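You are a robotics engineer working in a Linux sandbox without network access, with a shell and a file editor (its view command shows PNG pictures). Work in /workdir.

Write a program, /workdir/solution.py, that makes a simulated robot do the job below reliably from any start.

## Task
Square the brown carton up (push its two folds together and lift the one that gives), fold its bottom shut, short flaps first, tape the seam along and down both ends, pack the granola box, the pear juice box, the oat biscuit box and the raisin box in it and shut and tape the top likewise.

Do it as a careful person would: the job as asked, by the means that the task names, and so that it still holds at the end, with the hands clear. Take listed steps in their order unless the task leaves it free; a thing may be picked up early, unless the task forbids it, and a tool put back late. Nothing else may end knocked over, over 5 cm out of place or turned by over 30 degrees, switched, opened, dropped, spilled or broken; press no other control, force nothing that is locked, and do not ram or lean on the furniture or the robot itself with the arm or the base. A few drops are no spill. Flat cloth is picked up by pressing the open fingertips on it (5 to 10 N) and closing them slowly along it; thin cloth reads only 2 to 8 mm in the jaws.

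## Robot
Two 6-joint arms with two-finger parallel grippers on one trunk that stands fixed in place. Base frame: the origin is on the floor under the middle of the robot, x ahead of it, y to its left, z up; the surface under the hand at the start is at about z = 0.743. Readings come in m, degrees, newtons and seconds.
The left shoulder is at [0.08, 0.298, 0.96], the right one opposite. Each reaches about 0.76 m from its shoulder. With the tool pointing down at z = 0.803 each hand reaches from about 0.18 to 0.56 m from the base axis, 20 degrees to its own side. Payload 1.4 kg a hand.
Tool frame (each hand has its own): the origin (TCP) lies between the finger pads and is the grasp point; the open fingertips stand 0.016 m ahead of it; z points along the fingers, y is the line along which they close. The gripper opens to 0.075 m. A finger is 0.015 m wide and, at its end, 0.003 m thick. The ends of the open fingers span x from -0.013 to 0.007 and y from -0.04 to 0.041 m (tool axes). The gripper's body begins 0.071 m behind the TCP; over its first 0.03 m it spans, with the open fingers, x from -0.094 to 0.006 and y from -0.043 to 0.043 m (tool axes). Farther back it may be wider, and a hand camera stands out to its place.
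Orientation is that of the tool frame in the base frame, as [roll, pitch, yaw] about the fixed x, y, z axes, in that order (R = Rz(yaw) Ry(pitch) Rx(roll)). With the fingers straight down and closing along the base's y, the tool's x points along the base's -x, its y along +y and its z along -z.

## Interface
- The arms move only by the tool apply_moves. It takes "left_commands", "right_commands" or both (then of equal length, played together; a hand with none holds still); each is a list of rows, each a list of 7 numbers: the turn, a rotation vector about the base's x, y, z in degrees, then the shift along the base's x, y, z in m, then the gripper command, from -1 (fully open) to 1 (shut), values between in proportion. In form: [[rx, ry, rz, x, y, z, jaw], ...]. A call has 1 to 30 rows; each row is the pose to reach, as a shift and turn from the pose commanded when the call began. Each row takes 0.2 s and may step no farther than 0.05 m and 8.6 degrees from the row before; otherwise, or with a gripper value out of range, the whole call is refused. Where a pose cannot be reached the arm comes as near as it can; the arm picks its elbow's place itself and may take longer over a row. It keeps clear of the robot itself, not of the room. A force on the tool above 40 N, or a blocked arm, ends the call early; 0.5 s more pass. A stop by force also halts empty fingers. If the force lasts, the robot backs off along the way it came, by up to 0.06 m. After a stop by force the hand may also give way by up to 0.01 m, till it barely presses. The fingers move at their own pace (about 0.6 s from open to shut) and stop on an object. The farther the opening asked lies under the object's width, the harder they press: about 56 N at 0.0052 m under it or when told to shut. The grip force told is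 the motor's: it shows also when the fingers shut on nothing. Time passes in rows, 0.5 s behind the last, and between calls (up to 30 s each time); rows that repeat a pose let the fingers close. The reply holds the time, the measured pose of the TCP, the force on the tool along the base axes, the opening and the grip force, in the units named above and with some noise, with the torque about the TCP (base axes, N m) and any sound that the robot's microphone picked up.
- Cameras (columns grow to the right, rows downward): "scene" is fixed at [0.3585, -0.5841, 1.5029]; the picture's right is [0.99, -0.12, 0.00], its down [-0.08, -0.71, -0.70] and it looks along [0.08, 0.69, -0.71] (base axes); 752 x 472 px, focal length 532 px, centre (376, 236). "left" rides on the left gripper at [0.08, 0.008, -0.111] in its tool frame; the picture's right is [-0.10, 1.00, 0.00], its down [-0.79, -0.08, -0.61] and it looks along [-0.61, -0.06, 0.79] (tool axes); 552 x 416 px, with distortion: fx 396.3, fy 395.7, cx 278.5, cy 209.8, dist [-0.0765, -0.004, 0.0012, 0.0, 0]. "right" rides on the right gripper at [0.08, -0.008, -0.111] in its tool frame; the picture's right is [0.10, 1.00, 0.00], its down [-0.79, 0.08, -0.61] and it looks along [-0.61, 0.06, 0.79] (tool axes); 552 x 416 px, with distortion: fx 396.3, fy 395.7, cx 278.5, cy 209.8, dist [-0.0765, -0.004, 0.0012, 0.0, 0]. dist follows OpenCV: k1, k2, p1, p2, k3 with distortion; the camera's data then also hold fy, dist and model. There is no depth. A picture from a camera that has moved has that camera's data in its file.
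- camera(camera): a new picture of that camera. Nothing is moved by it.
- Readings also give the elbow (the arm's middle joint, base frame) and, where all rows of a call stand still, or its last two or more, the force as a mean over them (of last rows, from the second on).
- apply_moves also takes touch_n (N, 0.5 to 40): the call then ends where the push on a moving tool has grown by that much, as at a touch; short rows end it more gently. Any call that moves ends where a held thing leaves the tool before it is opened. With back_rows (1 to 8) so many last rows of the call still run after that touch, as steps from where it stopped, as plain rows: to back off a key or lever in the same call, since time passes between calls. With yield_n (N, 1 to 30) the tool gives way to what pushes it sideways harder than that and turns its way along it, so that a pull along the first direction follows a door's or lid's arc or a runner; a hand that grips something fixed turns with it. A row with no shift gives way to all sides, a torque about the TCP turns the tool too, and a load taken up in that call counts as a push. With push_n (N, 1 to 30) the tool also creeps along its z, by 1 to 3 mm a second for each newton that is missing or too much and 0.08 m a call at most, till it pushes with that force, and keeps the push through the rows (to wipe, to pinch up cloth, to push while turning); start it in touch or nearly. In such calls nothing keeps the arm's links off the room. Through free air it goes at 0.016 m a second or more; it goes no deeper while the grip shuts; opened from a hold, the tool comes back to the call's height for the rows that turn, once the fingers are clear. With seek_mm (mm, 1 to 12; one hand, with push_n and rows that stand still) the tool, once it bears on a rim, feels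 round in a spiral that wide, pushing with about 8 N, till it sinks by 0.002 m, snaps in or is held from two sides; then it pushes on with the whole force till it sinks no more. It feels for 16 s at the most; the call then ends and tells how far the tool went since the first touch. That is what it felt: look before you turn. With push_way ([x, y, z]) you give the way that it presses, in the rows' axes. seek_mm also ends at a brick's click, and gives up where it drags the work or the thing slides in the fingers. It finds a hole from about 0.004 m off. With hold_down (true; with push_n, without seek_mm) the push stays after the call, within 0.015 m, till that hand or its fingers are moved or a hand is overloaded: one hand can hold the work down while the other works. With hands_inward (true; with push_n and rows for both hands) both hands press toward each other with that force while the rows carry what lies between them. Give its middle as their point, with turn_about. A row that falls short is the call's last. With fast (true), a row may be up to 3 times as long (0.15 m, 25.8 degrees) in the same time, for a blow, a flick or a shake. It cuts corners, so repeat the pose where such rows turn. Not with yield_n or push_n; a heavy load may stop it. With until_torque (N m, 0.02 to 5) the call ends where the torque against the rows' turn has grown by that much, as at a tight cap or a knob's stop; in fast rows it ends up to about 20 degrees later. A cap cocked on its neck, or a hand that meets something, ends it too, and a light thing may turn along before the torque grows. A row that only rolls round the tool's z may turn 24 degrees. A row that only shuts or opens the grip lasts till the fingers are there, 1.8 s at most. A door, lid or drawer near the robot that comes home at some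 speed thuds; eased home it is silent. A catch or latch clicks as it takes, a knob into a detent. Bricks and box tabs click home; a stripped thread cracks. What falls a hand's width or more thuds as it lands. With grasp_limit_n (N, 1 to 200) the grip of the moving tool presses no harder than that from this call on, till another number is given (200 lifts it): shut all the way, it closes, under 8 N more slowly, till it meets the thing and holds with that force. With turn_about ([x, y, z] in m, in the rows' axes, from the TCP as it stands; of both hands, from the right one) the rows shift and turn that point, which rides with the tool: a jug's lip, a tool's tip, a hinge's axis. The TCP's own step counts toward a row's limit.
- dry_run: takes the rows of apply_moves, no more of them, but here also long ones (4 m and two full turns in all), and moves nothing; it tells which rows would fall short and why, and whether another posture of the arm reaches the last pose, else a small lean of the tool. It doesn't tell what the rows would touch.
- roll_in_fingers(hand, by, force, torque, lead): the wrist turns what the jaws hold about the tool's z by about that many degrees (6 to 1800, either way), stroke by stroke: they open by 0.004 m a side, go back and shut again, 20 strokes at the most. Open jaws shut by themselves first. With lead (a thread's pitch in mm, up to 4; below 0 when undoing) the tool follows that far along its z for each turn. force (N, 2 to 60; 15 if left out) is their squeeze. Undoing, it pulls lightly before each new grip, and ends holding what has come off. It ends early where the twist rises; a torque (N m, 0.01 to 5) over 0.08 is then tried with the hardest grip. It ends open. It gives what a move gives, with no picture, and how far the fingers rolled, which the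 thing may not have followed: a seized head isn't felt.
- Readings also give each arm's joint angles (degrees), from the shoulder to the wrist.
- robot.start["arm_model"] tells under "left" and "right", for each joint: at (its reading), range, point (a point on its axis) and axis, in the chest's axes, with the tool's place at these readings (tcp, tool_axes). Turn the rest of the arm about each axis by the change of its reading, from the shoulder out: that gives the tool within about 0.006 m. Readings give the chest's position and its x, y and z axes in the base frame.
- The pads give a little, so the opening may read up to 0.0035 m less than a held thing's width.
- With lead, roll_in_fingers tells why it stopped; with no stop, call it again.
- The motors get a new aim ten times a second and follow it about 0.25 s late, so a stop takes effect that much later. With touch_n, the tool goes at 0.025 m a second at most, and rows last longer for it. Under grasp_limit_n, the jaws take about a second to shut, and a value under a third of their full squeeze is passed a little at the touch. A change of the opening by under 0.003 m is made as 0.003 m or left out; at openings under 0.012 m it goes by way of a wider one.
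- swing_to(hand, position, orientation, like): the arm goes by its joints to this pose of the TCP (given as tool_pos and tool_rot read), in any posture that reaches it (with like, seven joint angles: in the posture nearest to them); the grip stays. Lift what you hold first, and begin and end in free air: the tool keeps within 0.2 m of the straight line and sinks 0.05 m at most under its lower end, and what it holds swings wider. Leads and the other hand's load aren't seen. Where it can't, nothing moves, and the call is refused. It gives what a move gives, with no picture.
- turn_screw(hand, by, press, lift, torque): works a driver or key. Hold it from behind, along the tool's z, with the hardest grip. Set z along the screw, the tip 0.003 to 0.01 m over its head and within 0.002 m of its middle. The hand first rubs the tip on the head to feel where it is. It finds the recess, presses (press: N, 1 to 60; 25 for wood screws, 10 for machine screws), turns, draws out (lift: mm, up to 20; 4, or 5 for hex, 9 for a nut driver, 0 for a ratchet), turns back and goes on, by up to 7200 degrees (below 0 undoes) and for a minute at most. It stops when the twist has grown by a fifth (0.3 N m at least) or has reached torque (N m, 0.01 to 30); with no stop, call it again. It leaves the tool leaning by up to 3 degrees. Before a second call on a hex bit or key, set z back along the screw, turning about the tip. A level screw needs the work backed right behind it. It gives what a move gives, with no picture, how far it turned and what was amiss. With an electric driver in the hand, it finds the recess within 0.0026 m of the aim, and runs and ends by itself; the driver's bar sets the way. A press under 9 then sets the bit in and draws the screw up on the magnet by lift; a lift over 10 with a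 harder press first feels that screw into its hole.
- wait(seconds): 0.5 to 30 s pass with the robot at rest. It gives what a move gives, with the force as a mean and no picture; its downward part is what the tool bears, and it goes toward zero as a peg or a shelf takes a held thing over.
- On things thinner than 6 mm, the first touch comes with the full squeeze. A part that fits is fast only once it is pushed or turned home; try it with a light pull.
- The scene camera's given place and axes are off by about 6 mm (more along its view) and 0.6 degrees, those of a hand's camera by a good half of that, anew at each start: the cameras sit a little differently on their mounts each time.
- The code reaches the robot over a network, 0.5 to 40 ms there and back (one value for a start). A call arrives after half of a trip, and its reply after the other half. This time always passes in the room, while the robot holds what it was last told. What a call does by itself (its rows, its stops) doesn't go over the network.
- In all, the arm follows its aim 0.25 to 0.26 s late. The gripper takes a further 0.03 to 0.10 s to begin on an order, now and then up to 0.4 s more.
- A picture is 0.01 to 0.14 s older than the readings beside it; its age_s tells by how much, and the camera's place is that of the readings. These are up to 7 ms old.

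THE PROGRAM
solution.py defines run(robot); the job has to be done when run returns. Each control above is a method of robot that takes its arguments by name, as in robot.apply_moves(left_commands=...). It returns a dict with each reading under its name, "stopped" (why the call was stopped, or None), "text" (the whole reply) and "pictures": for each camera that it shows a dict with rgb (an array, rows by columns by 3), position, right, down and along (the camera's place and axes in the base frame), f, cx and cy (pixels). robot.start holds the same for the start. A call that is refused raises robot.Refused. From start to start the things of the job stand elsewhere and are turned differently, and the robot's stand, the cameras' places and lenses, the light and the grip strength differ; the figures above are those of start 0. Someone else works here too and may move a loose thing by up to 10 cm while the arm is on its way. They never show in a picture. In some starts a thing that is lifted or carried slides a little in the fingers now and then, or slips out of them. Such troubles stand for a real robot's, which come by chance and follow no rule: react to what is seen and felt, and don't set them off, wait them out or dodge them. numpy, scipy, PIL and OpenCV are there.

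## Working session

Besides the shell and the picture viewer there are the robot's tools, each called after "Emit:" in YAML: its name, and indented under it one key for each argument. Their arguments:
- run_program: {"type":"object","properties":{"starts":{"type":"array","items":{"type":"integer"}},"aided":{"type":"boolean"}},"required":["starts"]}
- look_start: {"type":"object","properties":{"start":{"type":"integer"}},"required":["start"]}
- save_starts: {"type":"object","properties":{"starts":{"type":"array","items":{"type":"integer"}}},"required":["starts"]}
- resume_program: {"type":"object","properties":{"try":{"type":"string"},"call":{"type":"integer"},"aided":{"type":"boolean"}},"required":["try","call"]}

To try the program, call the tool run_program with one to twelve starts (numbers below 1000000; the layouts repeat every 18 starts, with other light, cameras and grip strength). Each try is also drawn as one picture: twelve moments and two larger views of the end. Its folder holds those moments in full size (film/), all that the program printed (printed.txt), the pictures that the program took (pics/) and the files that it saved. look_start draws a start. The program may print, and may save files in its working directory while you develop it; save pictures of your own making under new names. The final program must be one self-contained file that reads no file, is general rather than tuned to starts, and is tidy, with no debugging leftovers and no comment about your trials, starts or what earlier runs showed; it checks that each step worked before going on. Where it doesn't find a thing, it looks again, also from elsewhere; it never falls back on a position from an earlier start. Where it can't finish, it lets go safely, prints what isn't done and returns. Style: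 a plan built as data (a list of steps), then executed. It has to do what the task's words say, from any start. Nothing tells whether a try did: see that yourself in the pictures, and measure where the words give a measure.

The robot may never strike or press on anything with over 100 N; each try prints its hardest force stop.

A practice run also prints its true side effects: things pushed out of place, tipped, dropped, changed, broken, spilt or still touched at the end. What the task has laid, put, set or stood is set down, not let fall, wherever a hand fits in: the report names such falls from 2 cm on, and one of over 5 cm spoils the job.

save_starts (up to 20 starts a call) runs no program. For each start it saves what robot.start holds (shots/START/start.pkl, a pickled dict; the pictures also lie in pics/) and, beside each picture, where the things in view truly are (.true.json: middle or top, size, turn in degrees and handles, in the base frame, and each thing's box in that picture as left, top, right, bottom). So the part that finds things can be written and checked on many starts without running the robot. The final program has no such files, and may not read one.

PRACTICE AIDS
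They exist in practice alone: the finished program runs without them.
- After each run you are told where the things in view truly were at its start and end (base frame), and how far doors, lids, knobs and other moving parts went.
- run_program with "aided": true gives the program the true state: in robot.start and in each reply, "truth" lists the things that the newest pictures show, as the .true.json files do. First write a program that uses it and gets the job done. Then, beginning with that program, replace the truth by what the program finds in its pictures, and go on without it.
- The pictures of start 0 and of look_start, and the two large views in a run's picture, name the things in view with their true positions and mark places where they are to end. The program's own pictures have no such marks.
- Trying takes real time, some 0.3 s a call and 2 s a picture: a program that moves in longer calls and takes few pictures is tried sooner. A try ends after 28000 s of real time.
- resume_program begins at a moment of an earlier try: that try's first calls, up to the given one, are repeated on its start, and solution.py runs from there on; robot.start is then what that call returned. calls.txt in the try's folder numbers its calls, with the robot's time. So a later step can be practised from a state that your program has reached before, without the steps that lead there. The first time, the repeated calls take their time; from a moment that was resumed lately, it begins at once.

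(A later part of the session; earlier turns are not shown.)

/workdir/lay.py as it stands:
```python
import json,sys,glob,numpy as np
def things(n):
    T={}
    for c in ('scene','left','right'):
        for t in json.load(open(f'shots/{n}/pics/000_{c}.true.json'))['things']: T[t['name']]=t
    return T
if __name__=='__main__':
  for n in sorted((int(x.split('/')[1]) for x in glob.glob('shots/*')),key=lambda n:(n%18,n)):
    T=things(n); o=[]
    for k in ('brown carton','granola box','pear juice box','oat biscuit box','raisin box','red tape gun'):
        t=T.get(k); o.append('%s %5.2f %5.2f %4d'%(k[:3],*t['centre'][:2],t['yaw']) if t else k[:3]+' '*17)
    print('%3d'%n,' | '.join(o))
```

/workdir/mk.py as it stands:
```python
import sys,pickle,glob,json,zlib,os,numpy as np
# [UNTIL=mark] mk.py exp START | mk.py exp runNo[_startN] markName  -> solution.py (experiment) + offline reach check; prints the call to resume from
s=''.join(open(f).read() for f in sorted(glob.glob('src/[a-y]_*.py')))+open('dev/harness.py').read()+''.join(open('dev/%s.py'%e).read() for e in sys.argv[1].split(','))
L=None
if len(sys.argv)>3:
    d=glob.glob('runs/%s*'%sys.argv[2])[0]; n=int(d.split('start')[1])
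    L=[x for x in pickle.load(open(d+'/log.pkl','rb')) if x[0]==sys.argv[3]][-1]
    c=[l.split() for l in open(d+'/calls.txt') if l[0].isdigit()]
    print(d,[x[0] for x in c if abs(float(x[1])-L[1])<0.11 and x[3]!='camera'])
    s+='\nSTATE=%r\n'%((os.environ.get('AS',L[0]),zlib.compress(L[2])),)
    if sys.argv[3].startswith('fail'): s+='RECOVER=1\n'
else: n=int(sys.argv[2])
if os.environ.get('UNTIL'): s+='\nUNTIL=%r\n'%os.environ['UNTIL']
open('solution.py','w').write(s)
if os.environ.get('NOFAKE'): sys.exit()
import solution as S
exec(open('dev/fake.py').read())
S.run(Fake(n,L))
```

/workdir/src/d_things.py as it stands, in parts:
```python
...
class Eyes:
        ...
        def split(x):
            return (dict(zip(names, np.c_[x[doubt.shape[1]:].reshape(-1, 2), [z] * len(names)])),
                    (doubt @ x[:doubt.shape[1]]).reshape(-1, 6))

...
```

Emit:
save_starts:
  starts: [1000,1018,1036,1054,1072,1090,1108,1126,1144,1162,1180,1198,1216,1234,1252,1270,1288,1306,1324,1342]

```text
shots/1000: start.pkl, pics/000_scene.true.json, pics/000_right.true.json, pics/000_left.true.json
shots/1018: start.pkl, pics/000_scene.true.json, pics/000_right.true.json, pics/000_left.true.json
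shots/1036: start.pkl, pics/000_scene.true.json, pics/000_right.true.json, pics/000_left.true.json
shots/1054: start.pkl, pics/000_scene.true.json, pics/000_right.true.json, pics/000_left.true.json
shots/1072: start.pkl, pics/000_scene.true.json, pics/000_right.true.json, pics/000_left.true.json
shots/1090: start.pkl, pics/000_scene.true.json, pics/000_right.true.json, pics/000_left.true.json
shots/1108: start.pkl, pics/000_scene.true.json, pics/000_right.true.json, pics/000_left.true.json
shots/1126: start.pkl, pics/000_scene.true.json, pics/000_right.true.json, pics/000_left.true.json
shots/1144: start.pkl, pics/000_scene.true.json, pics/000_right.true.json, pics/000_left.true.json
shots/1162: start.pkl, pics/000_scene.true.json, pics/000_right.true.json, pics/000_left.true.json
shots/1180: start.pkl, pics/000_scene.true.json, pics/000_right.true.json, pics/000_left.true.json
shots/1198: start.pkl, pics/000_scene.true.json, pics/000_right.true.json, pics/000_left.true.json
shots/1216: start.pkl, pics/000_scene.true.json, pics/000_right.true.json, pics/000_left.true.json
shots/1234: start.pkl, pics/000_scene.true.json, pics/000_right.true.json, pics/000_left.true.json
shots/1252: start.pkl, pics/000_scene.true.json, pics/000_right.true.json, pics/000_left.true.json
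shots/1270: start.pkl, pics/000_scene.true.json, pics/000_right.true.json, pics/000_left.true.json
shots/1288: start.pkl, pics/000_scene.true.json, pics/000_right.true.json, pics/000_left.true.json
shots/1306: start.pkl, pics/000_scene.true.json, pics/000_right.true.json, pics/000_left.true.json
shots/1324: start.pkl, pics/000_scene.true.json, pics/000_right.true.json, pics/000_left.true.json
shots/1342: start.pkl, pics/000_scene.true.json, pics/000_right.true.json, pics/000_left.true.json
```

Emit:
save_starts:
  starts: [2000,2001,2002,2003,2004,2005,2006,2007,2009,2010,2011,2012,2013,2014,2015,2016,2017,2018,2019,2020]

```text
shots/2000: start.pkl, pics/000_scene.true.json, pics/000_right.true.json, pics/000_left.true.json
shots/2001: start.pkl, pics/000_scene.true.json, pics/000_right.true.json, pics/000_left.true.json
shots/2002: start.pkl, pics/000_scene.true.json, pics/000_right.true.json, pics/000_left.true.json
shots/2003: start.pkl, pics/000_scene.true.json, pics/000_right.true.json, pics/000_left.true.json
shots/2004: start.pkl, pics/000_scene.true.json, pics/000_right.true.json, pics/000_left.true.json
shots/2005: start.pkl, pics/000_scene.true.json, pics/000_right.true.json, pics/000_left.true.json
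shots/2006: start.pkl, pics/000_scene.true.json, pics/000_right.true.json, pics/000_left.true.json
shots/2007: start.pkl, pics/000_scene.true.json, pics/000_right.true.json, pics/000_left.true.json
shots/2009: start.pkl, pics/000_scene.true.json, pics/000_right.true.json, pics/000_left.true.json
shots/2010: start.pkl, pics/000_scene.true.json, pics/000_right.true.json, pics/000_left.true.json
shots/2011: start.pkl, pics/000_scene.true.json, pics/000_right.true.json, pics/000_left.true.json
shots/2012: start.pkl, pics/000_scene.true.json, pics/000_right.true.json, pics/000_left.true.json
shots/2013: start.pkl, pics/000_scene.true.json, pics/000_right.true.json, pics/000_left.true.json
shots/2014: start.pkl, pics/000_scene.true.json, pics/000_right.true.json, pics/000_left.true.json
shots/2015: start.pkl, pics/000_scene.true.json, pics/000_right.true.json, pics/000_left.true.json
shots/2016: start.pkl, pics/000_scene.true.json, pics/000_right.true.json, pics/000_left.true.json
shots/2017: start.pkl, pics/000_scene.true.json, pics/000_right.true.json, pics/000_left.true.json
shots/2018: start.pkl, pics/000_scene.true.json, pics/000_right.true.json, pics/000_left.true.json
shots/2019: start.pkl, pics/000_scene.true.json, pics/000_right.true.json, pics/000_left.true.json
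shots/2020: start.pkl, pics/000_scene.true.json, pics/000_right.true.json, pics/000_left.true.json
```

Emit:
save_starts:
  starts: [2021,2022,2023,2024,2025,2027,2028,2029,2030,2031,2032,2033,2034,2035,2036,2037,2038,2039,2040,2041]

```text
shots/2021: start.pkl, pics/000_scene.true.json, pics/000_right.true.json, pics/000_left.true.json
shots/2022: start.pkl, pics/000_scene.true.json, pics/000_right.true.json, pics/000_left.true.json
shots/2023: start.pkl, pics/000_scene.true.json, pics/000_right.true.json, pics/000_left.true.json
shots/2024: start.pkl, pics/000_scene.true.json, pics/000_right.true.json, pics/000_left.true.json
shots/2025: start.pkl, pics/000_scene.true.json, pics/000_right.true.json, pics/000_left.true.json
shots/2027: start.pkl, pics/000_scene.true.json, pics/000_right.true.json, pics/000_left.true.json
shots/2028: start.pkl, pics/000_scene.true.json, pics/000_right.true.json, pics/000_left.true.json
shots/2029: start.pkl, pics/000_scene.true.json, pics/000_right.true.json, pics/000_left.true.json
shots/2030: start.pkl, pics/000_scene.true.json, pics/000_right.true.json, pics/000_left.true.json
shots/2031: start.pkl, pics/000_scene.true.json, pics/000_right.true.json, pics/000_left.true.json
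shots/2032: start.pkl, pics/000_scene.true.json, pics/000_right.true.json, pics/000_left.true.json
shots/2033: start.pkl, pics/000_scene.true.json, pics/000_right.true.json, pics/000_left.true.json
shots/2034: start.pkl, pics/000_scene.true.json, pics/000_right.true.json, pics/000_left.true.json
shots/2035: start.pkl, pics/000_scene.true.json, pics/000_right.true.json, pics/000_left.true.json
shots/2036: start.pkl, pics/000_scene.true.json, pics/000_right.true.json, pics/000_left.true.json
shots/2037: start.pkl, pics/000_scene.true.json, pics/000_right.true.json, pics/000_left.true.json
shots/2038: start.pkl, pics/000_scene.true.json, pics/000_right.true.json, pics/000_left.true.json
shots/2039: start.pkl, pics/000_scene.true.json, pics/000_right.true.json, pics/000_left.true.json
shots/2040: start.pkl, pics/000_scene.true.json, pics/000_right.true.json, pics/000_left.true.json
shots/2041: start.pkl, pics/000_scene.true.json, pics/000_right.true.json, pics/000_left.true.json
```

Emit:
save_starts:
  starts: [2042,2043,2045,2046,2047,2048,2049,2050,2051,2052,2053,2054,2055,2056,2057,2058,2059,2060,2061,2063]

```text
shots/2042: start.pkl, pics/000_scene.true.json, pics/000_right.true.json, pics/000_left.true.json
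shots/2043: start.pkl, pics/000_scene.true.json, pics/000_right.true.json, pics/000_left.true.json
shots/2045: start.pkl, pics/000_scene.true.json, pics/000_right.true.json, pics/000_left.true.json
shots/2046: start.pkl, pics/000_scene.true.json, pics/000_right.true.json, pics/000_left.true.json
shots/2047: start.pkl, pics/000_scene.true.json, pics/000_right.true.json, pics/000_left.true.json
shots/2048: start.pkl, pics/000_scene.true.json, pics/000_right.true.json, pics/000_left.true.json
shots/2049: start.pkl, pics/000_scene.true.json, pics/000_right.true.json, pics/000_left.true.json
shots/2050: start.pkl, pics/000_scene.true.json, pics/000_right.true.json, pics/000_left.true.json
shots/2051: start.pkl, pics/000_scene.true.json, pics/000_right.true.json, pics/000_left.true.json
shots/2052: start.pkl, pics/000_scene.true.json, pics/000_right.true.json, pics/000_left.true.json
shots/2053: start.pkl, pics/000_scene.true.json, pics/000_right.true.json, pics/000_left.true.json
shots/2054: start.pkl, pics/000_scene.true.json, pics/000_right.true.json, pics/000_left.true.json
shots/2055: start.pkl, pics/000_scene.true.json, pics/000_right.true.json, pics/000_left.true.json
shots/2056: start.pkl, pics/000_scene.true.json, pics/000_right.true.json, pics/000_left.true.json
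shots/2057: start.pkl, pics/000_scene.true.json, pics/000_right.true.json, pics/000_left.true.json
shots/2058: start.pkl, pics/000_scene.true.json, pics/000_right.true.json, pics/000_left.true.json
shots/2059: start.pkl, pics/000_scene.true.json, pics/000_right.true.json, pics/000_left.true.json
shots/2060: start.pkl, pics/000_scene.true.json, pics/000_right.true.json, pics/000_left.true.json
shots/2061: start.pkl, pics/000_scene.true.json, pics/000_right.true.json, pics/000_left.true.json
shots/2063: start.pkl, pics/000_scene.true.json, pics/000_right.true.json, pics/000_left.true.json
```

Emit:
save_starts:
  starts: [2064,2065,2066,2067,2068,2069,2070,2071,2072,2073,2074,2075,2076,2077,2078,2079,2081,2082,2083,2084]

```text
shots/2064: start.pkl, pics/000_scene.true.json, pics/000_right.true.json, pics/000_left.true.json
shots/2065: start.pkl, pics/000_scene.true.json, pics/000_right.true.json, pics/000_left.true.json
shots/2066: start.pkl, pics/000_scene.true.json, pics/000_right.true.json, pics/000_left.true.json
shots/2067: start.pkl, pics/000_scene.true.json, pics/000_right.true.json, pics/000_left.true.json
shots/2068: start.pkl, pics/000_scene.true.json, pics/000_right.true.json, pics/000_left.true.json
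shots/2069: start.pkl, pics/000_scene.true.json, pics/000_right.true.json, pics/000_left.true.json
shots/2070: start.pkl, pics/000_scene.true.json, pics/000_right.true.json, pics/000_left.true.json
shots/2071: start.pkl, pics/000_scene.true.json, pics/000_right.true.json, pics/000_left.true.json
shots/2072: start.pkl, pics/000_scene.true.json, pics/000_right.true.json, pics/000_left.true.json
shots/2073: start.pkl, pics/000_scene.true.json, pics/000_right.true.json, pics/000_left.true.json
shots/2074: start.pkl, pics/000_scene.true.json, pics/000_right.true.json, pics/000_left.true.json
shots/2075: start.pkl, pics/000_scene.true.json, pics/000_right.true.json, pics/000_left.true.json
shots/2076: start.pkl, pics/000_scene.true.json, pics/000_right.true.json, pics/000_left.true.json
shots/2077: start.pkl, pics/000_scene.true.json, pics/000_right.true.json, pics/000_left.true.json
shots/2078: start.pkl, pics/000_scene.true.json, pics/000_right.true.json, pics/000_left.true.json
shots/2079: start.pkl, pics/000_scene.true.json, pics/000_right.true.json, pics/000_left.true.json
shots/2081: start.pkl, pics/000_scene.true.json, pics/000_right.true.json, pics/000_left.true.json
shots/2082: start.pkl, pics/000_scene.true.json, pics/000_right.true.json, pics/000_left.true.json
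shots/2083: start.pkl, pics/000_scene.true.json, pics/000_right.true.json, pics/000_left.true.json
shots/2084: start.pkl, pics/000_scene.true.json, pics/000_right.true.json, pics/000_left.true.json
```

Emit:
save_starts:
  starts: [2085,2086,2087,2088,2089,2090,2091,2092,2093,2094,2095,2096,2097,2099,2100,2101,2102,2103,2104,2105]

```text
shots/2085: start.pkl, pics/000_scene.true.json, pics/000_right.true.json, pics/000_left.true.json
shots/2086: start.pkl, pics/000_scene.true.json, pics/000_right.true.json, pics/000_left.true.json
shots/2087: start.pkl, pics/000_scene.true.json, pics/000_right.true.json, pics/000_left.true.json
shots/2088: start.pkl, pics/000_scene.true.json, pics/000_right.true.json, pics/000_left.true.json
shots/2089: start.pkl, pics/000_scene.true.json, pics/000_right.true.json, pics/000_left.true.json
shots/2090: start.pkl, pics/000_scene.true.json, pics/000_right.true.json, pics/000_left.true.json
shots/2091: start.pkl, pics/000_scene.true.json, pics/000_right.true.json, pics/000_left.true.json
shots/2092: start.pkl, pics/000_scene.true.json, pics/000_right.true.json, pics/000_left.true.json
shots/2093: start.pkl, pics/000_scene.true.json, pics/000_right.true.json, pics/000_left.true.json
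shots/2094: start.pkl, pics/000_scene.true.json, pics/000_right.true.json, pics/000_left.true.json
shots/2095: start.pkl, pics/000_scene.true.json, pics/000_right.true.json, pics/000_left.true.json
shots/2096: start.pkl, pics/000_scene.true.json, pics/000_right.true.json, pics/000_left.true.json
shots/2097: start.pkl, pics/000_scene.true.json, pics/000_right.true.json, pics/000_left.true.json
shots/2099: start.pkl, pics/000_scene.true.json, pics/000_right.true.json, pics/000_left.true.json
shots/2100: start.pkl, pics/000_scene.true.json, pics/000_right.true.json, pics/000_left.true.json
shots/2101: start.pkl, pics/000_scene.true.json, pics/000_right.true.json, pics/000_left.true.json
shots/2102: start.pkl, pics/000_scene.true.json, pics/000_right.true.json, pics/000_left.true.json
shots/2103: start.pkl, pics/000_scene.true.json, pics/000_right.true.json, pics/000_left.true.json
shots/2104: start.pkl, pics/000_scene.true.json, pics/000_right.true.json, pics/000_left.true.json
shots/2105: start.pkl, pics/000_scene.true.json, pics/000_right.true.json, pics/000_left.true.json
```

```bash
cd /workdir && cat > dev/stands.py <<'E'
import sys; sys.path.insert(0,'.')
from lay import *
G={}
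for n in sorted(int(x.split('/')[1]) for x in glob.glob('shots/*')):
    T=things(n); c=T.get('brown carton') or T.get('brown carton back wall')
    if not c: print('no carton',n,list(T)); continue
    for k in G.setdefault(n%18,{}):
        o=G[n%18][k][0]
        if abs((o['yaw']-c['yaw']+90)%180-90)<12 and np.hypot(*(np.array(o['centre'])-c['centre'])[:2])<.08+.1*(o['name']!=c['name']): G[n%18][k][1].append(n); break
    else: G[n%18][n]=(c,[n])
for l in sorted(G): print(l,' | '.join('%d x%d (%.2f %.2f %d)'%(k,len(v[1]),*v[0]['centre'][:2],v[0]['yaw']) for k,v in G[l].items()))
E
python3 dev/stands.py
```

```text
Traceback (most recent call last):
  File "/workdir/dev/stands.py", line 9, in <module>
    if abs((o['yaw']-c['yaw']+90)%180-90)<12 and np.hypot(*(np.array(o['centre'])-c['centre'])[:2])<.08+.1*(o['name']!=c['name']): G[n%18][k][1].append(n); break
            ~^^^^^^^
KeyError: 'yaw'
```

```bash
cd /workdir && cat > dev/stands.py <<'E'
import sys; sys.path.insert(0,'.')
from lay import *
G={}
for n in sorted(int(x.split('/')[1]) for x in glob.glob('shots/*')):
    T=things(n); c=T.get('leaflet') or T.get('brown carton')
    if not c: print('no carton',n,list(T)); continue
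    for k in G.setdefault(n%18,{}):
        O=G[n%18][k][0]; ds=[np.hypot(*(np.array(O[m]['centre'])-T[m]['centre'])[:2]) for m in T if m in O and 'centre' in T[m] and 'goal' not in m and ('carton' in m or 'box' in m)]
        if np.mean(ds)<.06: G[n%18][k][1].append(n); break
    else: G[n%18][n]=(T,[n])
for l in sorted(G): print(l,' | '.join('%d x%d (%.2f %.2f %d)'%(k,len(v[1]),*(c:=v[0].get('brown carton',dict(centre=[0,0],yaw=0)))['centre'][:2],c['yaw']) for k,v in G[l].items()))
E
python3 dev/stands.py
```

```text
no carton 4 ['granola box', 'brown carton inside', 'pear juice box', 'oat biscuit box', 'raisin box', 'brown carton left bottom flap', 'brown carton front bottom flap', 'brown carton left wall', 'brown carton back bottom flap', 'brown carton left top flap', 'brown carton front top flap', 'brown carton right bottom flap', 'brown carton back wall', 'brown carton right wall', 'brown carton back top flap', 'brown carton right top flap']
no carton 5 ['granola box', 'brown carton inside', 'pear juice box', 'oat biscuit box', 'raisin box', 'brown carton front bottom flap', 'brown carton left bottom flap', 'brown carton back bottom flap', 'brown carton back wall', 'brown carton left wall', 'brown carton right bottom flap', 'brown carton right wall', 'brown carton front top flap', 'brown carton left top flap', 'brown carton back top flap', 'brown carton right top flap']
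no carton 13 ['granola box', 'brown carton inside', 'pear juice box', 'oat biscuit box', 'raisin box', 'brown carton back bottom flap', 'brown carton front bottom flap', 'brown carton left bottom flap', 'brown carton right bottom flap', 'brown carton back wall', 'brown carton left wall', 'brown carton right wall', 'brown carton back top flap', 'brown carton front top flap', 'brown carton left top flap', 'brown carton right top flap']
no carton 22 ['granola box', 'brown carton inside', 'pear juice box', 'oat biscuit box', 'raisin box', 'brown carton left bottom flap', 'brown carton front bottom flap', 'brown carton left wall', 'brown carton back bottom flap', 'brown carton left top flap', 'brown carton front top flap', 'brown carton right bottom flap', 'brown carton back wall', 'brown carton right wall', 'brown carton back top flap']
no carton 37 ['granola box', 'brown carton inside', 'pear juice box', 'oat biscuit box', 'raisin box', 'brown carton back bottom flap', 'brown carton right bottom flap', 'brown carton front bottom flap', 'brown carton left bottom flap', 'brown carton back wall', 'brown carton right wall', 'brown carton left wall', 'brown carton back top flap', 'brown carton right top flap', 'brown carton front top flap', 'brown carton left top flap']
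no carton 51 ['granola box', 'brown carton inside', 'pear juice box', 'oat biscuit box', 'raisin box', 'brown carton front bottom flap', 'brown carton left bottom flap', 'brown carton back bottom flap', 'brown carton left wall', 'brown carton back wall', 'brown carton right bottom flap', 'brown carton right wall', 'brown carton front top flap', 'brown carton left top flap', 'brown carton back top flap', 'brown carton right top flap']
no carton 1126 ['granola box', 'brown carton inside', 'pear juice box', 'oat biscuit box', 'raisin box', 'brown carton left wall', 'brown carton left bottom flap', 'brown carton front bottom flap', 'brown carton left top flap', 'brown carton front top flap', 'brown carton back wall', 'brown carton back bottom flap', 'brown carton back top flap', 'brown carton right wall', 'brown carton right bottom flap', 'brown carton right top flap']
no carton 2035 ['granola box', 'brown carton inside', 'pear juice box', 'oat biscuit box', 'raisin box', 'brown carton back bottom flap', 'brown carton front bottom flap', 'brown carton left bottom flap', 'brown carton back wall', 'brown carton left wall', 'brown carton back top flap', 'brown carton front top flap', 'brown carton left top flap']
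no carton 2053 ['granola box', 'brown carton inside', 'pear juice box', 'oat biscuit box', 'raisin box', 'brown carton front bottom flap', 'brown carton left bottom flap', 'brown carton left wall', 'brown carton back bottom flap', 'brown carton back wall', 'brown carton right bottom flap', 'brown carton right wall', 'brown carton front top flap', 'brown carton left top flap', 'brown carton back top flap', 'brown carton right top flap']
no carton 2071 ['granola box', 'brown carton inside', 'pear juice box', 'oat biscuit box', 'raisin box', 'brown carton back wall', 'brown carton left wall', 'brown carton back bottom flap', 'brown carton front bottom flap', 'brown carton left bottom flap', 'brown carton right wall', 'brown carton back top flap', 'brown carton front top flap', 'brown carton left top flap', 'brown carton right bottom flap', 'brown carton right top flap']
no carton 2081 ['granola box', 'brown carton inside', 'pear juice box', 'oat biscuit box', 'raisin box', 'brown carton back bottom flap', 'brown carton front bottom flap', 'brown carton right bottom flap', 'brown carton left bottom flap', 'brown carton back wall', 'brown carton right wall', 'brown carton left wall', 'brown carton back top flap', 'brown carton front top flap', 'brown carton right top flap', 'brown carton left top flap']
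no carton 2089 ['granola box', 'brown carton inside', 'pear juice box', 'oat biscuit box', 'raisin box', 'brown carton back bottom flap', 'brown carton front bottom flap', 'brown carton left bottom flap', 'brown carton back wall', 'brown carton left wall', 'brown carton back top flap', 'brown carton front top flap', 'brown carton left top flap']
no carton 2095 ['granola box', 'brown carton inside', 'pear juice box', 'oat biscuit box', 'raisin box', 'brown carton left wall', 'brown carton left bottom flap', 'brown carton front bottom flap', 'brown carton left top flap', 'brown carton front top flap', 'brown carton back wall', 'brown carton back bottom flap', 'brown carton back top flap', 'brown carton right wall', 'brown carton right bottom flap', 'brown carton right top flap']
no carton 2104 ['granola box', 'brown carton inside', 'pear juice box', 'oat biscuit box', 'raisin box', 'brown carton front bottom flap', 'brown carton back bottom flap', 'brown carton left bottom flap', 'brown carton back wall', 'brown carton left wall', 'brown carton front top flap', 'brown carton back top flap', 'brown carton left top flap']
0 0 x11 (0.38 0.05 -70)
1 1 x1 (0.52 -0.11 -124) | 19 x5 (0.39 -0.29 -124)
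2 2 x12 (0.47 -0.15 -104)
3 3 x9 (0.47 -0.28 -100) | 21 x3 (0.48 -0.19 -100)
4 40 x7 (0.51 -0.28 -80) | 58 x3 (0.43 -0.16 -80)
5 23 x5 (0.46 -0.26 -101) | 59 x6 (0.39 -0.09 -101)
6 6 x10 (0.40 -0.09 -83) | 24 x4 (0.65 -0.03 7)
7 7 x4 (0.42 0.11 -27) | 25 x7 (0.37 -0.22 -72)
8 8 x12 (0.52 -0.12 -95)
9 9 x12 (0.36 -0.07 9)
10 10 x15 (0.36 -0.28 -94) | 1000 x7 (0.29 -0.18 -139) | 1144 x3 (0.52 -0.14 -94)
11 11 x4 (0.35 -0.13 -149) | 29 x7 (0.49 -0.12 -104)
12 12 x12 (0.49 -0.04 -62)
13 31 x9 (0.49 -0.17 -110) | 2011 x2 (0.36 -0.20 -155)
14 14 x12 (0.41 -0.13 -104)
15 15 x11 (0.41 -0.29 -107)
16 16 x9 (0.39 -0.25 -106) | 106 x1 (0.36 -0.15 -106) | 2050 x1 (0.26 -0.13 -106)
17 17 x9 (0.45 -0.09 -69) | 89 x3 (0.38 -0.22 -114)
```

Emit:
save_starts:
  starts: [3000,3001,3002,3003,3004,3005,3006,3007,3008,3009,3010,3011,3012,3013,3014,3015,3017,3018,3019,3020]

```text
shots/3000: start.pkl, pics/000_scene.true.json, pics/000_right.true.json, pics/000_left.true.json
shots/3001: start.pkl, pics/000_scene.true.json, pics/000_right.true.json, pics/000_left.true.json
shots/3002: start.pkl, pics/000_scene.true.json, pics/000_right.true.json, pics/000_left.true.json
shots/3003: start.pkl, pics/000_scene.true.json, pics/000_right.true.json, pics/000_left.true.json
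shots/3004: start.pkl, pics/000_scene.true.json, pics/000_right.true.json, pics/000_left.true.json
shots/3005: start.pkl, pics/000_scene.true.json, pics/000_right.true.json, pics/000_left.true.json
shots/3006: start.pkl, pics/000_scene.true.json, pics/000_right.true.json, pics/000_left.true.json
shots/3007: start.pkl, pics/000_scene.true.json, pics/000_right.true.json, pics/000_left.true.json
shots/3008: start.pkl, pics/000_scene.true.json, pics/000_right.true.json, pics/000_left.true.json
shots/3009: start.pkl, pics/000_scene.true.json, pics/000_right.true.json, pics/000_left.true.json
shots/3010: start.pkl, pics/000_scene.true.json, pics/000_right.true.json, pics/000_left.true.json
shots/3011: start.pkl, pics/000_scene.true.json, pics/000_right.true.json, pics/000_left.true.json
shots/3012: start.pkl, pics/000_scene.true.json, pics/000_right.true.json, pics/000_left.true.json
shots/3013: start.pkl, pics/000_scene.true.json, pics/000_right.true.json, pics/000_left.true.json
shots/3014: start.pkl, pics/000_scene.true.json, pics/000_right.true.json, pics/000_left.true.json
shots/3015: start.pkl, pics/000_scene.true.json, pics/000_right.true.json, pics/000_left.true.json
shots/3017: start.pkl, pics/000_scene.true.json, pics/000_right.true.json, pics/000_left.true.json
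shots/3018: start.pkl, pics/000_scene.true.json, pics/000_right.true.json, pics/000_left.true.json
shots/3019: start.pkl, pics/000_scene.true.json, pics/000_right.true.json, pics/000_left.true.json
shots/3020: start.pkl, pics/000_scene.true.json, pics/000_right.true.json, pics/000_left.true.json
```

Emit:
save_starts:
  starts: [3021,3022,3023,3024,3025,3026,3027,3028,3029,3030,3031,3032,3033,3035,3036,3037,3038,3039,3040,3041]

```text
shots/3021: start.pkl, pics/000_scene.true.json, pics/000_right.true.json, pics/000_left.true.json
shots/3022: start.pkl, pics/000_scene.true.json, pics/000_right.true.json, pics/000_left.true.json
shots/3023: start.pkl, pics/000_scene.true.json, pics/000_right.true.json, pics/000_left.true.json
shots/3024: start.pkl, pics/000_scene.true.json, pics/000_right.true.json, pics/000_left.true.json
shots/3025: start.pkl, pics/000_scene.true.json, pics/000_right.true.json, pics/000_left.true.json
shots/3026: start.pkl, pics/000_scene.true.json, pics/000_right.true.json, pics/000_left.true.json
shots/3027: start.pkl, pics/000_scene.true.json, pics/000_right.true.json, pics/000_left.true.json
shots/3028: start.pkl, pics/000_scene.true.json, pics/000_right.true.json, pics/000_left.true.json
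shots/3029: start.pkl, pics/000_scene.true.json, pics/000_right.true.json, pics/000_left.true.json
shots/3030: start.pkl, pics/000_scene.true.json, pics/000_right.true.json, pics/000_left.true.json
shots/3031: start.pkl, pics/000_scene.true.json, pics/000_right.true.json, pics/000_left.true.json
shots/3032: start.pkl, pics/000_scene.true.json, pics/000_right.true.json, pics/000_left.true.json
shots/3033: start.pkl, pics/000_scene.true.json, pics/000_right.true.json, pics/000_left.true.json
shots/3035: start.pkl, pics/000_scene.true.json, pics/000_right.true.json, pics/000_left.true.json
shots/3036: start.pkl, pics/000_scene.true.json, pics/000_right.true.json, pics/000_left.true.json
shots/3037: start.pkl, pics/000_scene.true.json, pics/000_right.true.json, pics/000_left.true.json
shots/3038: start.pkl, pics/000_scene.true.json, pics/000_right.true.json, pics/000_left.true.json
shots/3039: start.pkl, pics/000_scene.true.json, pics/000_right.true.json, pics/000_left.true.json
shots/3040: start.pkl, pics/000_scene.true.json, pics/000_right.true.json, pics/000_left.true.json
shots/3041: start.pkl, pics/000_scene.true.json, pics/000_right.true.json, pics/000_left.true.json
```

Emit:
save_starts:
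  starts: [3042,3043,3044,3045,3046,3047,3048,3049,3050,3051,3053,3054,3055,3056,3057,3058,3059,3060,3061,3062]

```text
shots/3042: start.pkl, pics/000_scene.true.json, pics/000_right.true.json, pics/000_left.true.json
shots/3043: start.pkl, pics/000_scene.true.json, pics/000_right.true.json, pics/000_left.true.json
shots/3044: start.pkl, pics/000_scene.true.json, pics/000_right.true.json, pics/000_left.true.json
shots/3045: start.pkl, pics/000_scene.true.json, pics/000_right.true.json, pics/000_left.true.json
shots/3046: start.pkl, pics/000_scene.true.json, pics/000_right.true.json, pics/000_left.true.json
shots/3047: start.pkl, pics/000_scene.true.json, pics/000_right.true.json, pics/000_left.true.json
shots/3048: start.pkl, pics/000_scene.true.json, pics/000_right.true.json, pics/000_left.true.json
shots/3049: start.pkl, pics/000_scene.true.json, pics/000_right.true.json, pics/000_left.true.json
shots/3050: start.pkl, pics/000_scene.true.json, pics/000_right.true.json, pics/000_left.true.json
shots/3051: start.pkl, pics/000_scene.true.json, pics/000_right.true.json, pics/000_left.true.json
shots/3053: start.pkl, pics/000_scene.true.json, pics/000_right.true.json, pics/000_left.true.json
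shots/3054: start.pkl, pics/000_scene.true.json, pics/000_right.true.json, pics/000_left.true.json
shots/3055: start.pkl, pics/000_scene.true.json, pics/000_right.true.json, pics/000_left.true.json
shots/3056: start.pkl, pics/000_scene.true.json, pics/000_right.true.json, pics/000_left.true.json
shots/3057: start.pkl, pics/000_scene.true.json, pics/000_right.true.json, pics/000_left.true.json
shots/3058: start.pkl, pics/000_scene.true.json, pics/000_right.true.json, pics/000_left.true.json
shots/3059: start.pkl, pics/000_scene.true.json, pics/000_right.true.json, pics/000_left.true.json
shots/3060: start.pkl, pics/000_scene.true.json, pics/000_right.true.json, pics/000_left.true.json
shots/3061: start.pkl, pics/000_scene.true.json, pics/000_right.true.json, pics/000_left.true.json
shots/3062: start.pkl, pics/000_scene.true.json, pics/000_right.true.json, pics/000_left.true.json
```

Emit:
save_starts:
  starts: [3063,3064,3065,3066,3067,3068,3069,3071,3072,3073,3074,3075,3076,3077,3078,3079,3080,3081,3082,3083]

```text
shots/3063: start.pkl, pics/000_scene.true.json, pics/000_right.true.json, pics/000_left.true.json
shots/3064: start.pkl, pics/000_scene.true.json, pics/000_right.true.json, pics/000_left.true.json
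shots/3065: start.pkl, pics/000_scene.true.json, pics/000_right.true.json, pics/000_left.true.json
shots/3066: start.pkl, pics/000_scene.true.json, pics/000_right.true.json, pics/000_left.true.json
shots/3067: start.pkl, pics/000_scene.true.json, pics/000_right.true.json, pics/000_left.true.json
shots/3068: start.pkl, pics/000_scene.true.json, pics/000_right.true.json, pics/000_left.true.json
shots/3069: start.pkl, pics/000_scene.true.json, pics/000_right.true.json, pics/000_left.true.json
shots/3071: start.pkl, pics/000_scene.true.json, pics/000_right.true.json, pics/000_left.true.json
shots/3072: start.pkl, pics/000_scene.true.json, pics/000_right.true.json, pics/000_left.true.json
shots/3073: start.pkl, pics/000_scene.true.json, pics/000_right.true.json, pics/000_left.true.json
shots/3074: start.pkl, pics/000_scene.true.json, pics/000_right.true.json, pics/000_left.true.json
shots/3075: start.pkl, pics/000_scene.true.json, pics/000_right.true.json, pics/000_left.true.json
shots/3076: start.pkl, pics/000_scene.true.json, pics/000_right.true.json, pics/000_left.true.json
shots/3077: start.pkl, pics/000_scene.true.json, pics/000_right.true.json, pics/000_left.true.json
shots/3078: start.pkl, pics/000_scene.true.json, pics/000_right.true.json, pics/000_left.true.json
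shots/3079: start.pkl, pics/000_scene.true.json, pics/000_right.true.json, pics/000_left.true.json
shots/3080: start.pkl, pics/000_scene.true.json, pics/000_right.true.json, pics/000_left.true.json
shots/3081: start.pkl, pics/000_scene.true.json, pics/000_right.true.json, pics/000_left.true.json
shots/3082: start.pkl, pics/000_scene.true.json, pics/000_right.true.json, pics/000_left.true.json
shots/3083: start.pkl, pics/000_scene.true.json, pics/000_right.true.json, pics/000_left.true.json
```

Emit:
save_starts:
  starts: [3084,3085,3086,3087,3089,3090,3091,3092,3093,3094,3095,3096,3097,3098,3099,3100,3101,3102,3103,3104]

```text
shots/3084: start.pkl, pics/000_scene.true.json, pics/000_right.true.json, pics/000_left.true.json
shots/3085: start.pkl, pics/000_scene.true.json, pics/000_right.true.json, pics/000_left.true.json
shots/3086: start.pkl, pics/000_scene.true.json, pics/000_right.true.json, pics/000_left.true.json
shots/3087: start.pkl, pics/000_scene.true.json, pics/000_right.true.json, pics/000_left.true.json
shots/3089: start.pkl, pics/000_scene.true.json, pics/000_right.true.json, pics/000_left.true.json
shots/3090: start.pkl, pics/000_scene.true.json, pics/000_right.true.json, pics/000_left.true.json
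shots/3091: start.pkl, pics/000_scene.true.json, pics/000_right.true.json, pics/000_left.true.json
shots/3092: start.pkl, pics/000_scene.true.json, pics/000_right.true.json, pics/000_left.true.json
shots/3093: start.pkl, pics/000_scene.true.json, pics/000_right.true.json, pics/000_left.true.json
shots/3094: start.pkl, pics/000_scene.true.json, pics/000_right.true.json, pics/000_left.true.json
shots/3095: start.pkl, pics/000_scene.true.json, pics/000_right.true.json, pics/000_left.true.json
shots/3096: start.pkl, pics/000_scene.true.json, pics/000_right.true.json, pics/000_left.true.json
shots/3097: start.pkl, pics/000_scene.true.json, pics/000_right.true.json, pics/000_left.true.json
shots/3098: start.pkl, pics/000_scene.true.json, pics/000_right.true.json, pics/000_left.true.json
shots/3099: start.pkl, pics/000_scene.true.json, pics/000_right.true.json, pics/000_left.true.json
shots/3100: start.pkl, pics/000_scene.true.json, pics/000_right.true.json, pics/000_left.true.json
shots/3101: start.pkl, pics/000_scene.true.json, pics/000_right.true.json, pics/000_left.true.json
shots/3102: start.pkl, pics/000_scene.true.json, pics/000_right.true.json, pics/000_left.true.json
shots/3103: start.pkl, pics/000_scene.true.json, pics/000_right.true.json, pics/000_left.true.json
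shots/3104: start.pkl, pics/000_scene.true.json, pics/000_right.true.json, pics/000_left.true.json
```

```bash
cd /workdir && sed -i "/no carton/d" dev/stands.py && python3 dev/stands.py; cat dev/fake.py; ls dev/*map*
```

```text
0 0 x17 (0.38 0.05 -70)
1 1 x4 (0.52 -0.11 -124) | 19 x13 (0.39 -0.29 -124)
2 2 x18 (0.47 -0.15 -104)
3 3 x15 (0.47 -0.28 -100) | 21 x3 (0.48 -0.19 -100)
4 4 x12 (0.00 0.00 0) | 58 x6 (0.43 -0.16 -80)
5 5 x7 (0.00 0.00 0) | 23 x11 (0.46 -0.26 -101)
6 6 x13 (0.40 -0.09 -83) | 24 x7 (0.65 -0.03 7)
7 7 x5 (0.42 0.11 -27) | 25 x13 (0.37 -0.22 -72)
8 8 x18 (0.52 -0.12 -95)
9 9 x17 (0.36 -0.07 9)
10 10 x16 (0.36 -0.28 -94) | 1000 x7 (0.29 -0.18 -139) | 1144 x3 (0.52 -0.14 -94)
11 11 x4 (0.35 -0.13 -149) | 29 x13 (0.49 -0.12 -104)
12 12 x18 (0.49 -0.04 -62)
13 13 x14 (0.00 0.00 0) | 2011 x3 (0.36 -0.20 -155) | 3073 x1 (0.00 0.00 0)
14 14 x18 (0.41 -0.13 -104)
15 15 x18 (0.41 -0.29 -107)
16 16 x13 (0.39 -0.25 -106) | 106 x3 (0.36 -0.15 -106) | 2050 x2 (0.26 -0.13 -106)
17 17 x14 (0.45 -0.09 -69) | 89 x4 (0.38 -0.22 -114)
class Fake:
    Refused=KeyError; offsets=[[0]*6]*2
    def __init__(s,n,L=None):
        s.n=n; s.L=L; s.d=pickle.load(open(f'shots/{n if n<108 else n%18}/start.pkl','rb')); s.d['text']='time_s\nheard: rip'
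        if L: s.d=dict(pickle.loads(L[2])[0]['robot']['reply'],pictures=s.d['pictures'],text='time_s\nheard: rip')
        s.start=dict(s.d)
    def prepare(s,B):
        s.B=B
        def survey():
            th,tab,_=pickle.load(open('dev/maps.pkl','rb'))[s.n]; B.table=S.Block(**tab); B.things={k:S.Thing(k,*v) for k,v in th.items()}
            f=B.things.pop(S.FLAT); B.z=f.place[2]; B.carton=B.last_seen=S.Carton(f.place,S.wrap(f.yaw+90)); B.gun_home=B.things.get(S.GUN)
            for a,o in zip(B.robot.arms.values(),s.offsets): a.offsets=S.vec(*o); a.start_from(a.command.p,a.command.R)
            B.look()
        B.survey=survey; S.check_tape=lambda b: b.look(); S.Roller.sight=lambda r: r.bench.robot.move(right=r.at(*S.IN_SIGHT))
        B.spot=lambda *a: True; B.view=lambda *a: None
    def apply_moves(s,**k):
        for h in S.SIDE:
            if h+'_commands' in k:
                a=s.B.robot.arms[h]; p,R=S.forward(h,a.q-S.misreading(h,a.q,a.offsets)); s.d[h+'_tool_pos']=p; s.d[h+'_tool_rot']=S.Rotation.from_matrix(R).as_euler('xyz',degrees=True); p=S.forward(h,a.q)[0]
                w=[0.0217 if n==S.GUN else t.size[1]-0.003 for n,t in s.B.things.items() if t.blocks()[0].distance(p)<0.005]
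                s.d[h+'_opening']=a.opening or (s.d[h+'_opening'] if a.weight else w[0] if w else 0.0027); n=len(k[h+'_commands'])
        s.d['time_s']=round(s.d['time_s']+0.2*n+0.5,1)
        return dict(s.d)
    def camera(s,**k): return dict(s.d)
    wait=swing_to=camera
dev/maps.pkl
dev/maps_old.pkl
```

```bash
cd /workdir && python3 mk.py p 14
```

```text
kinematics ok, cpu 29
```

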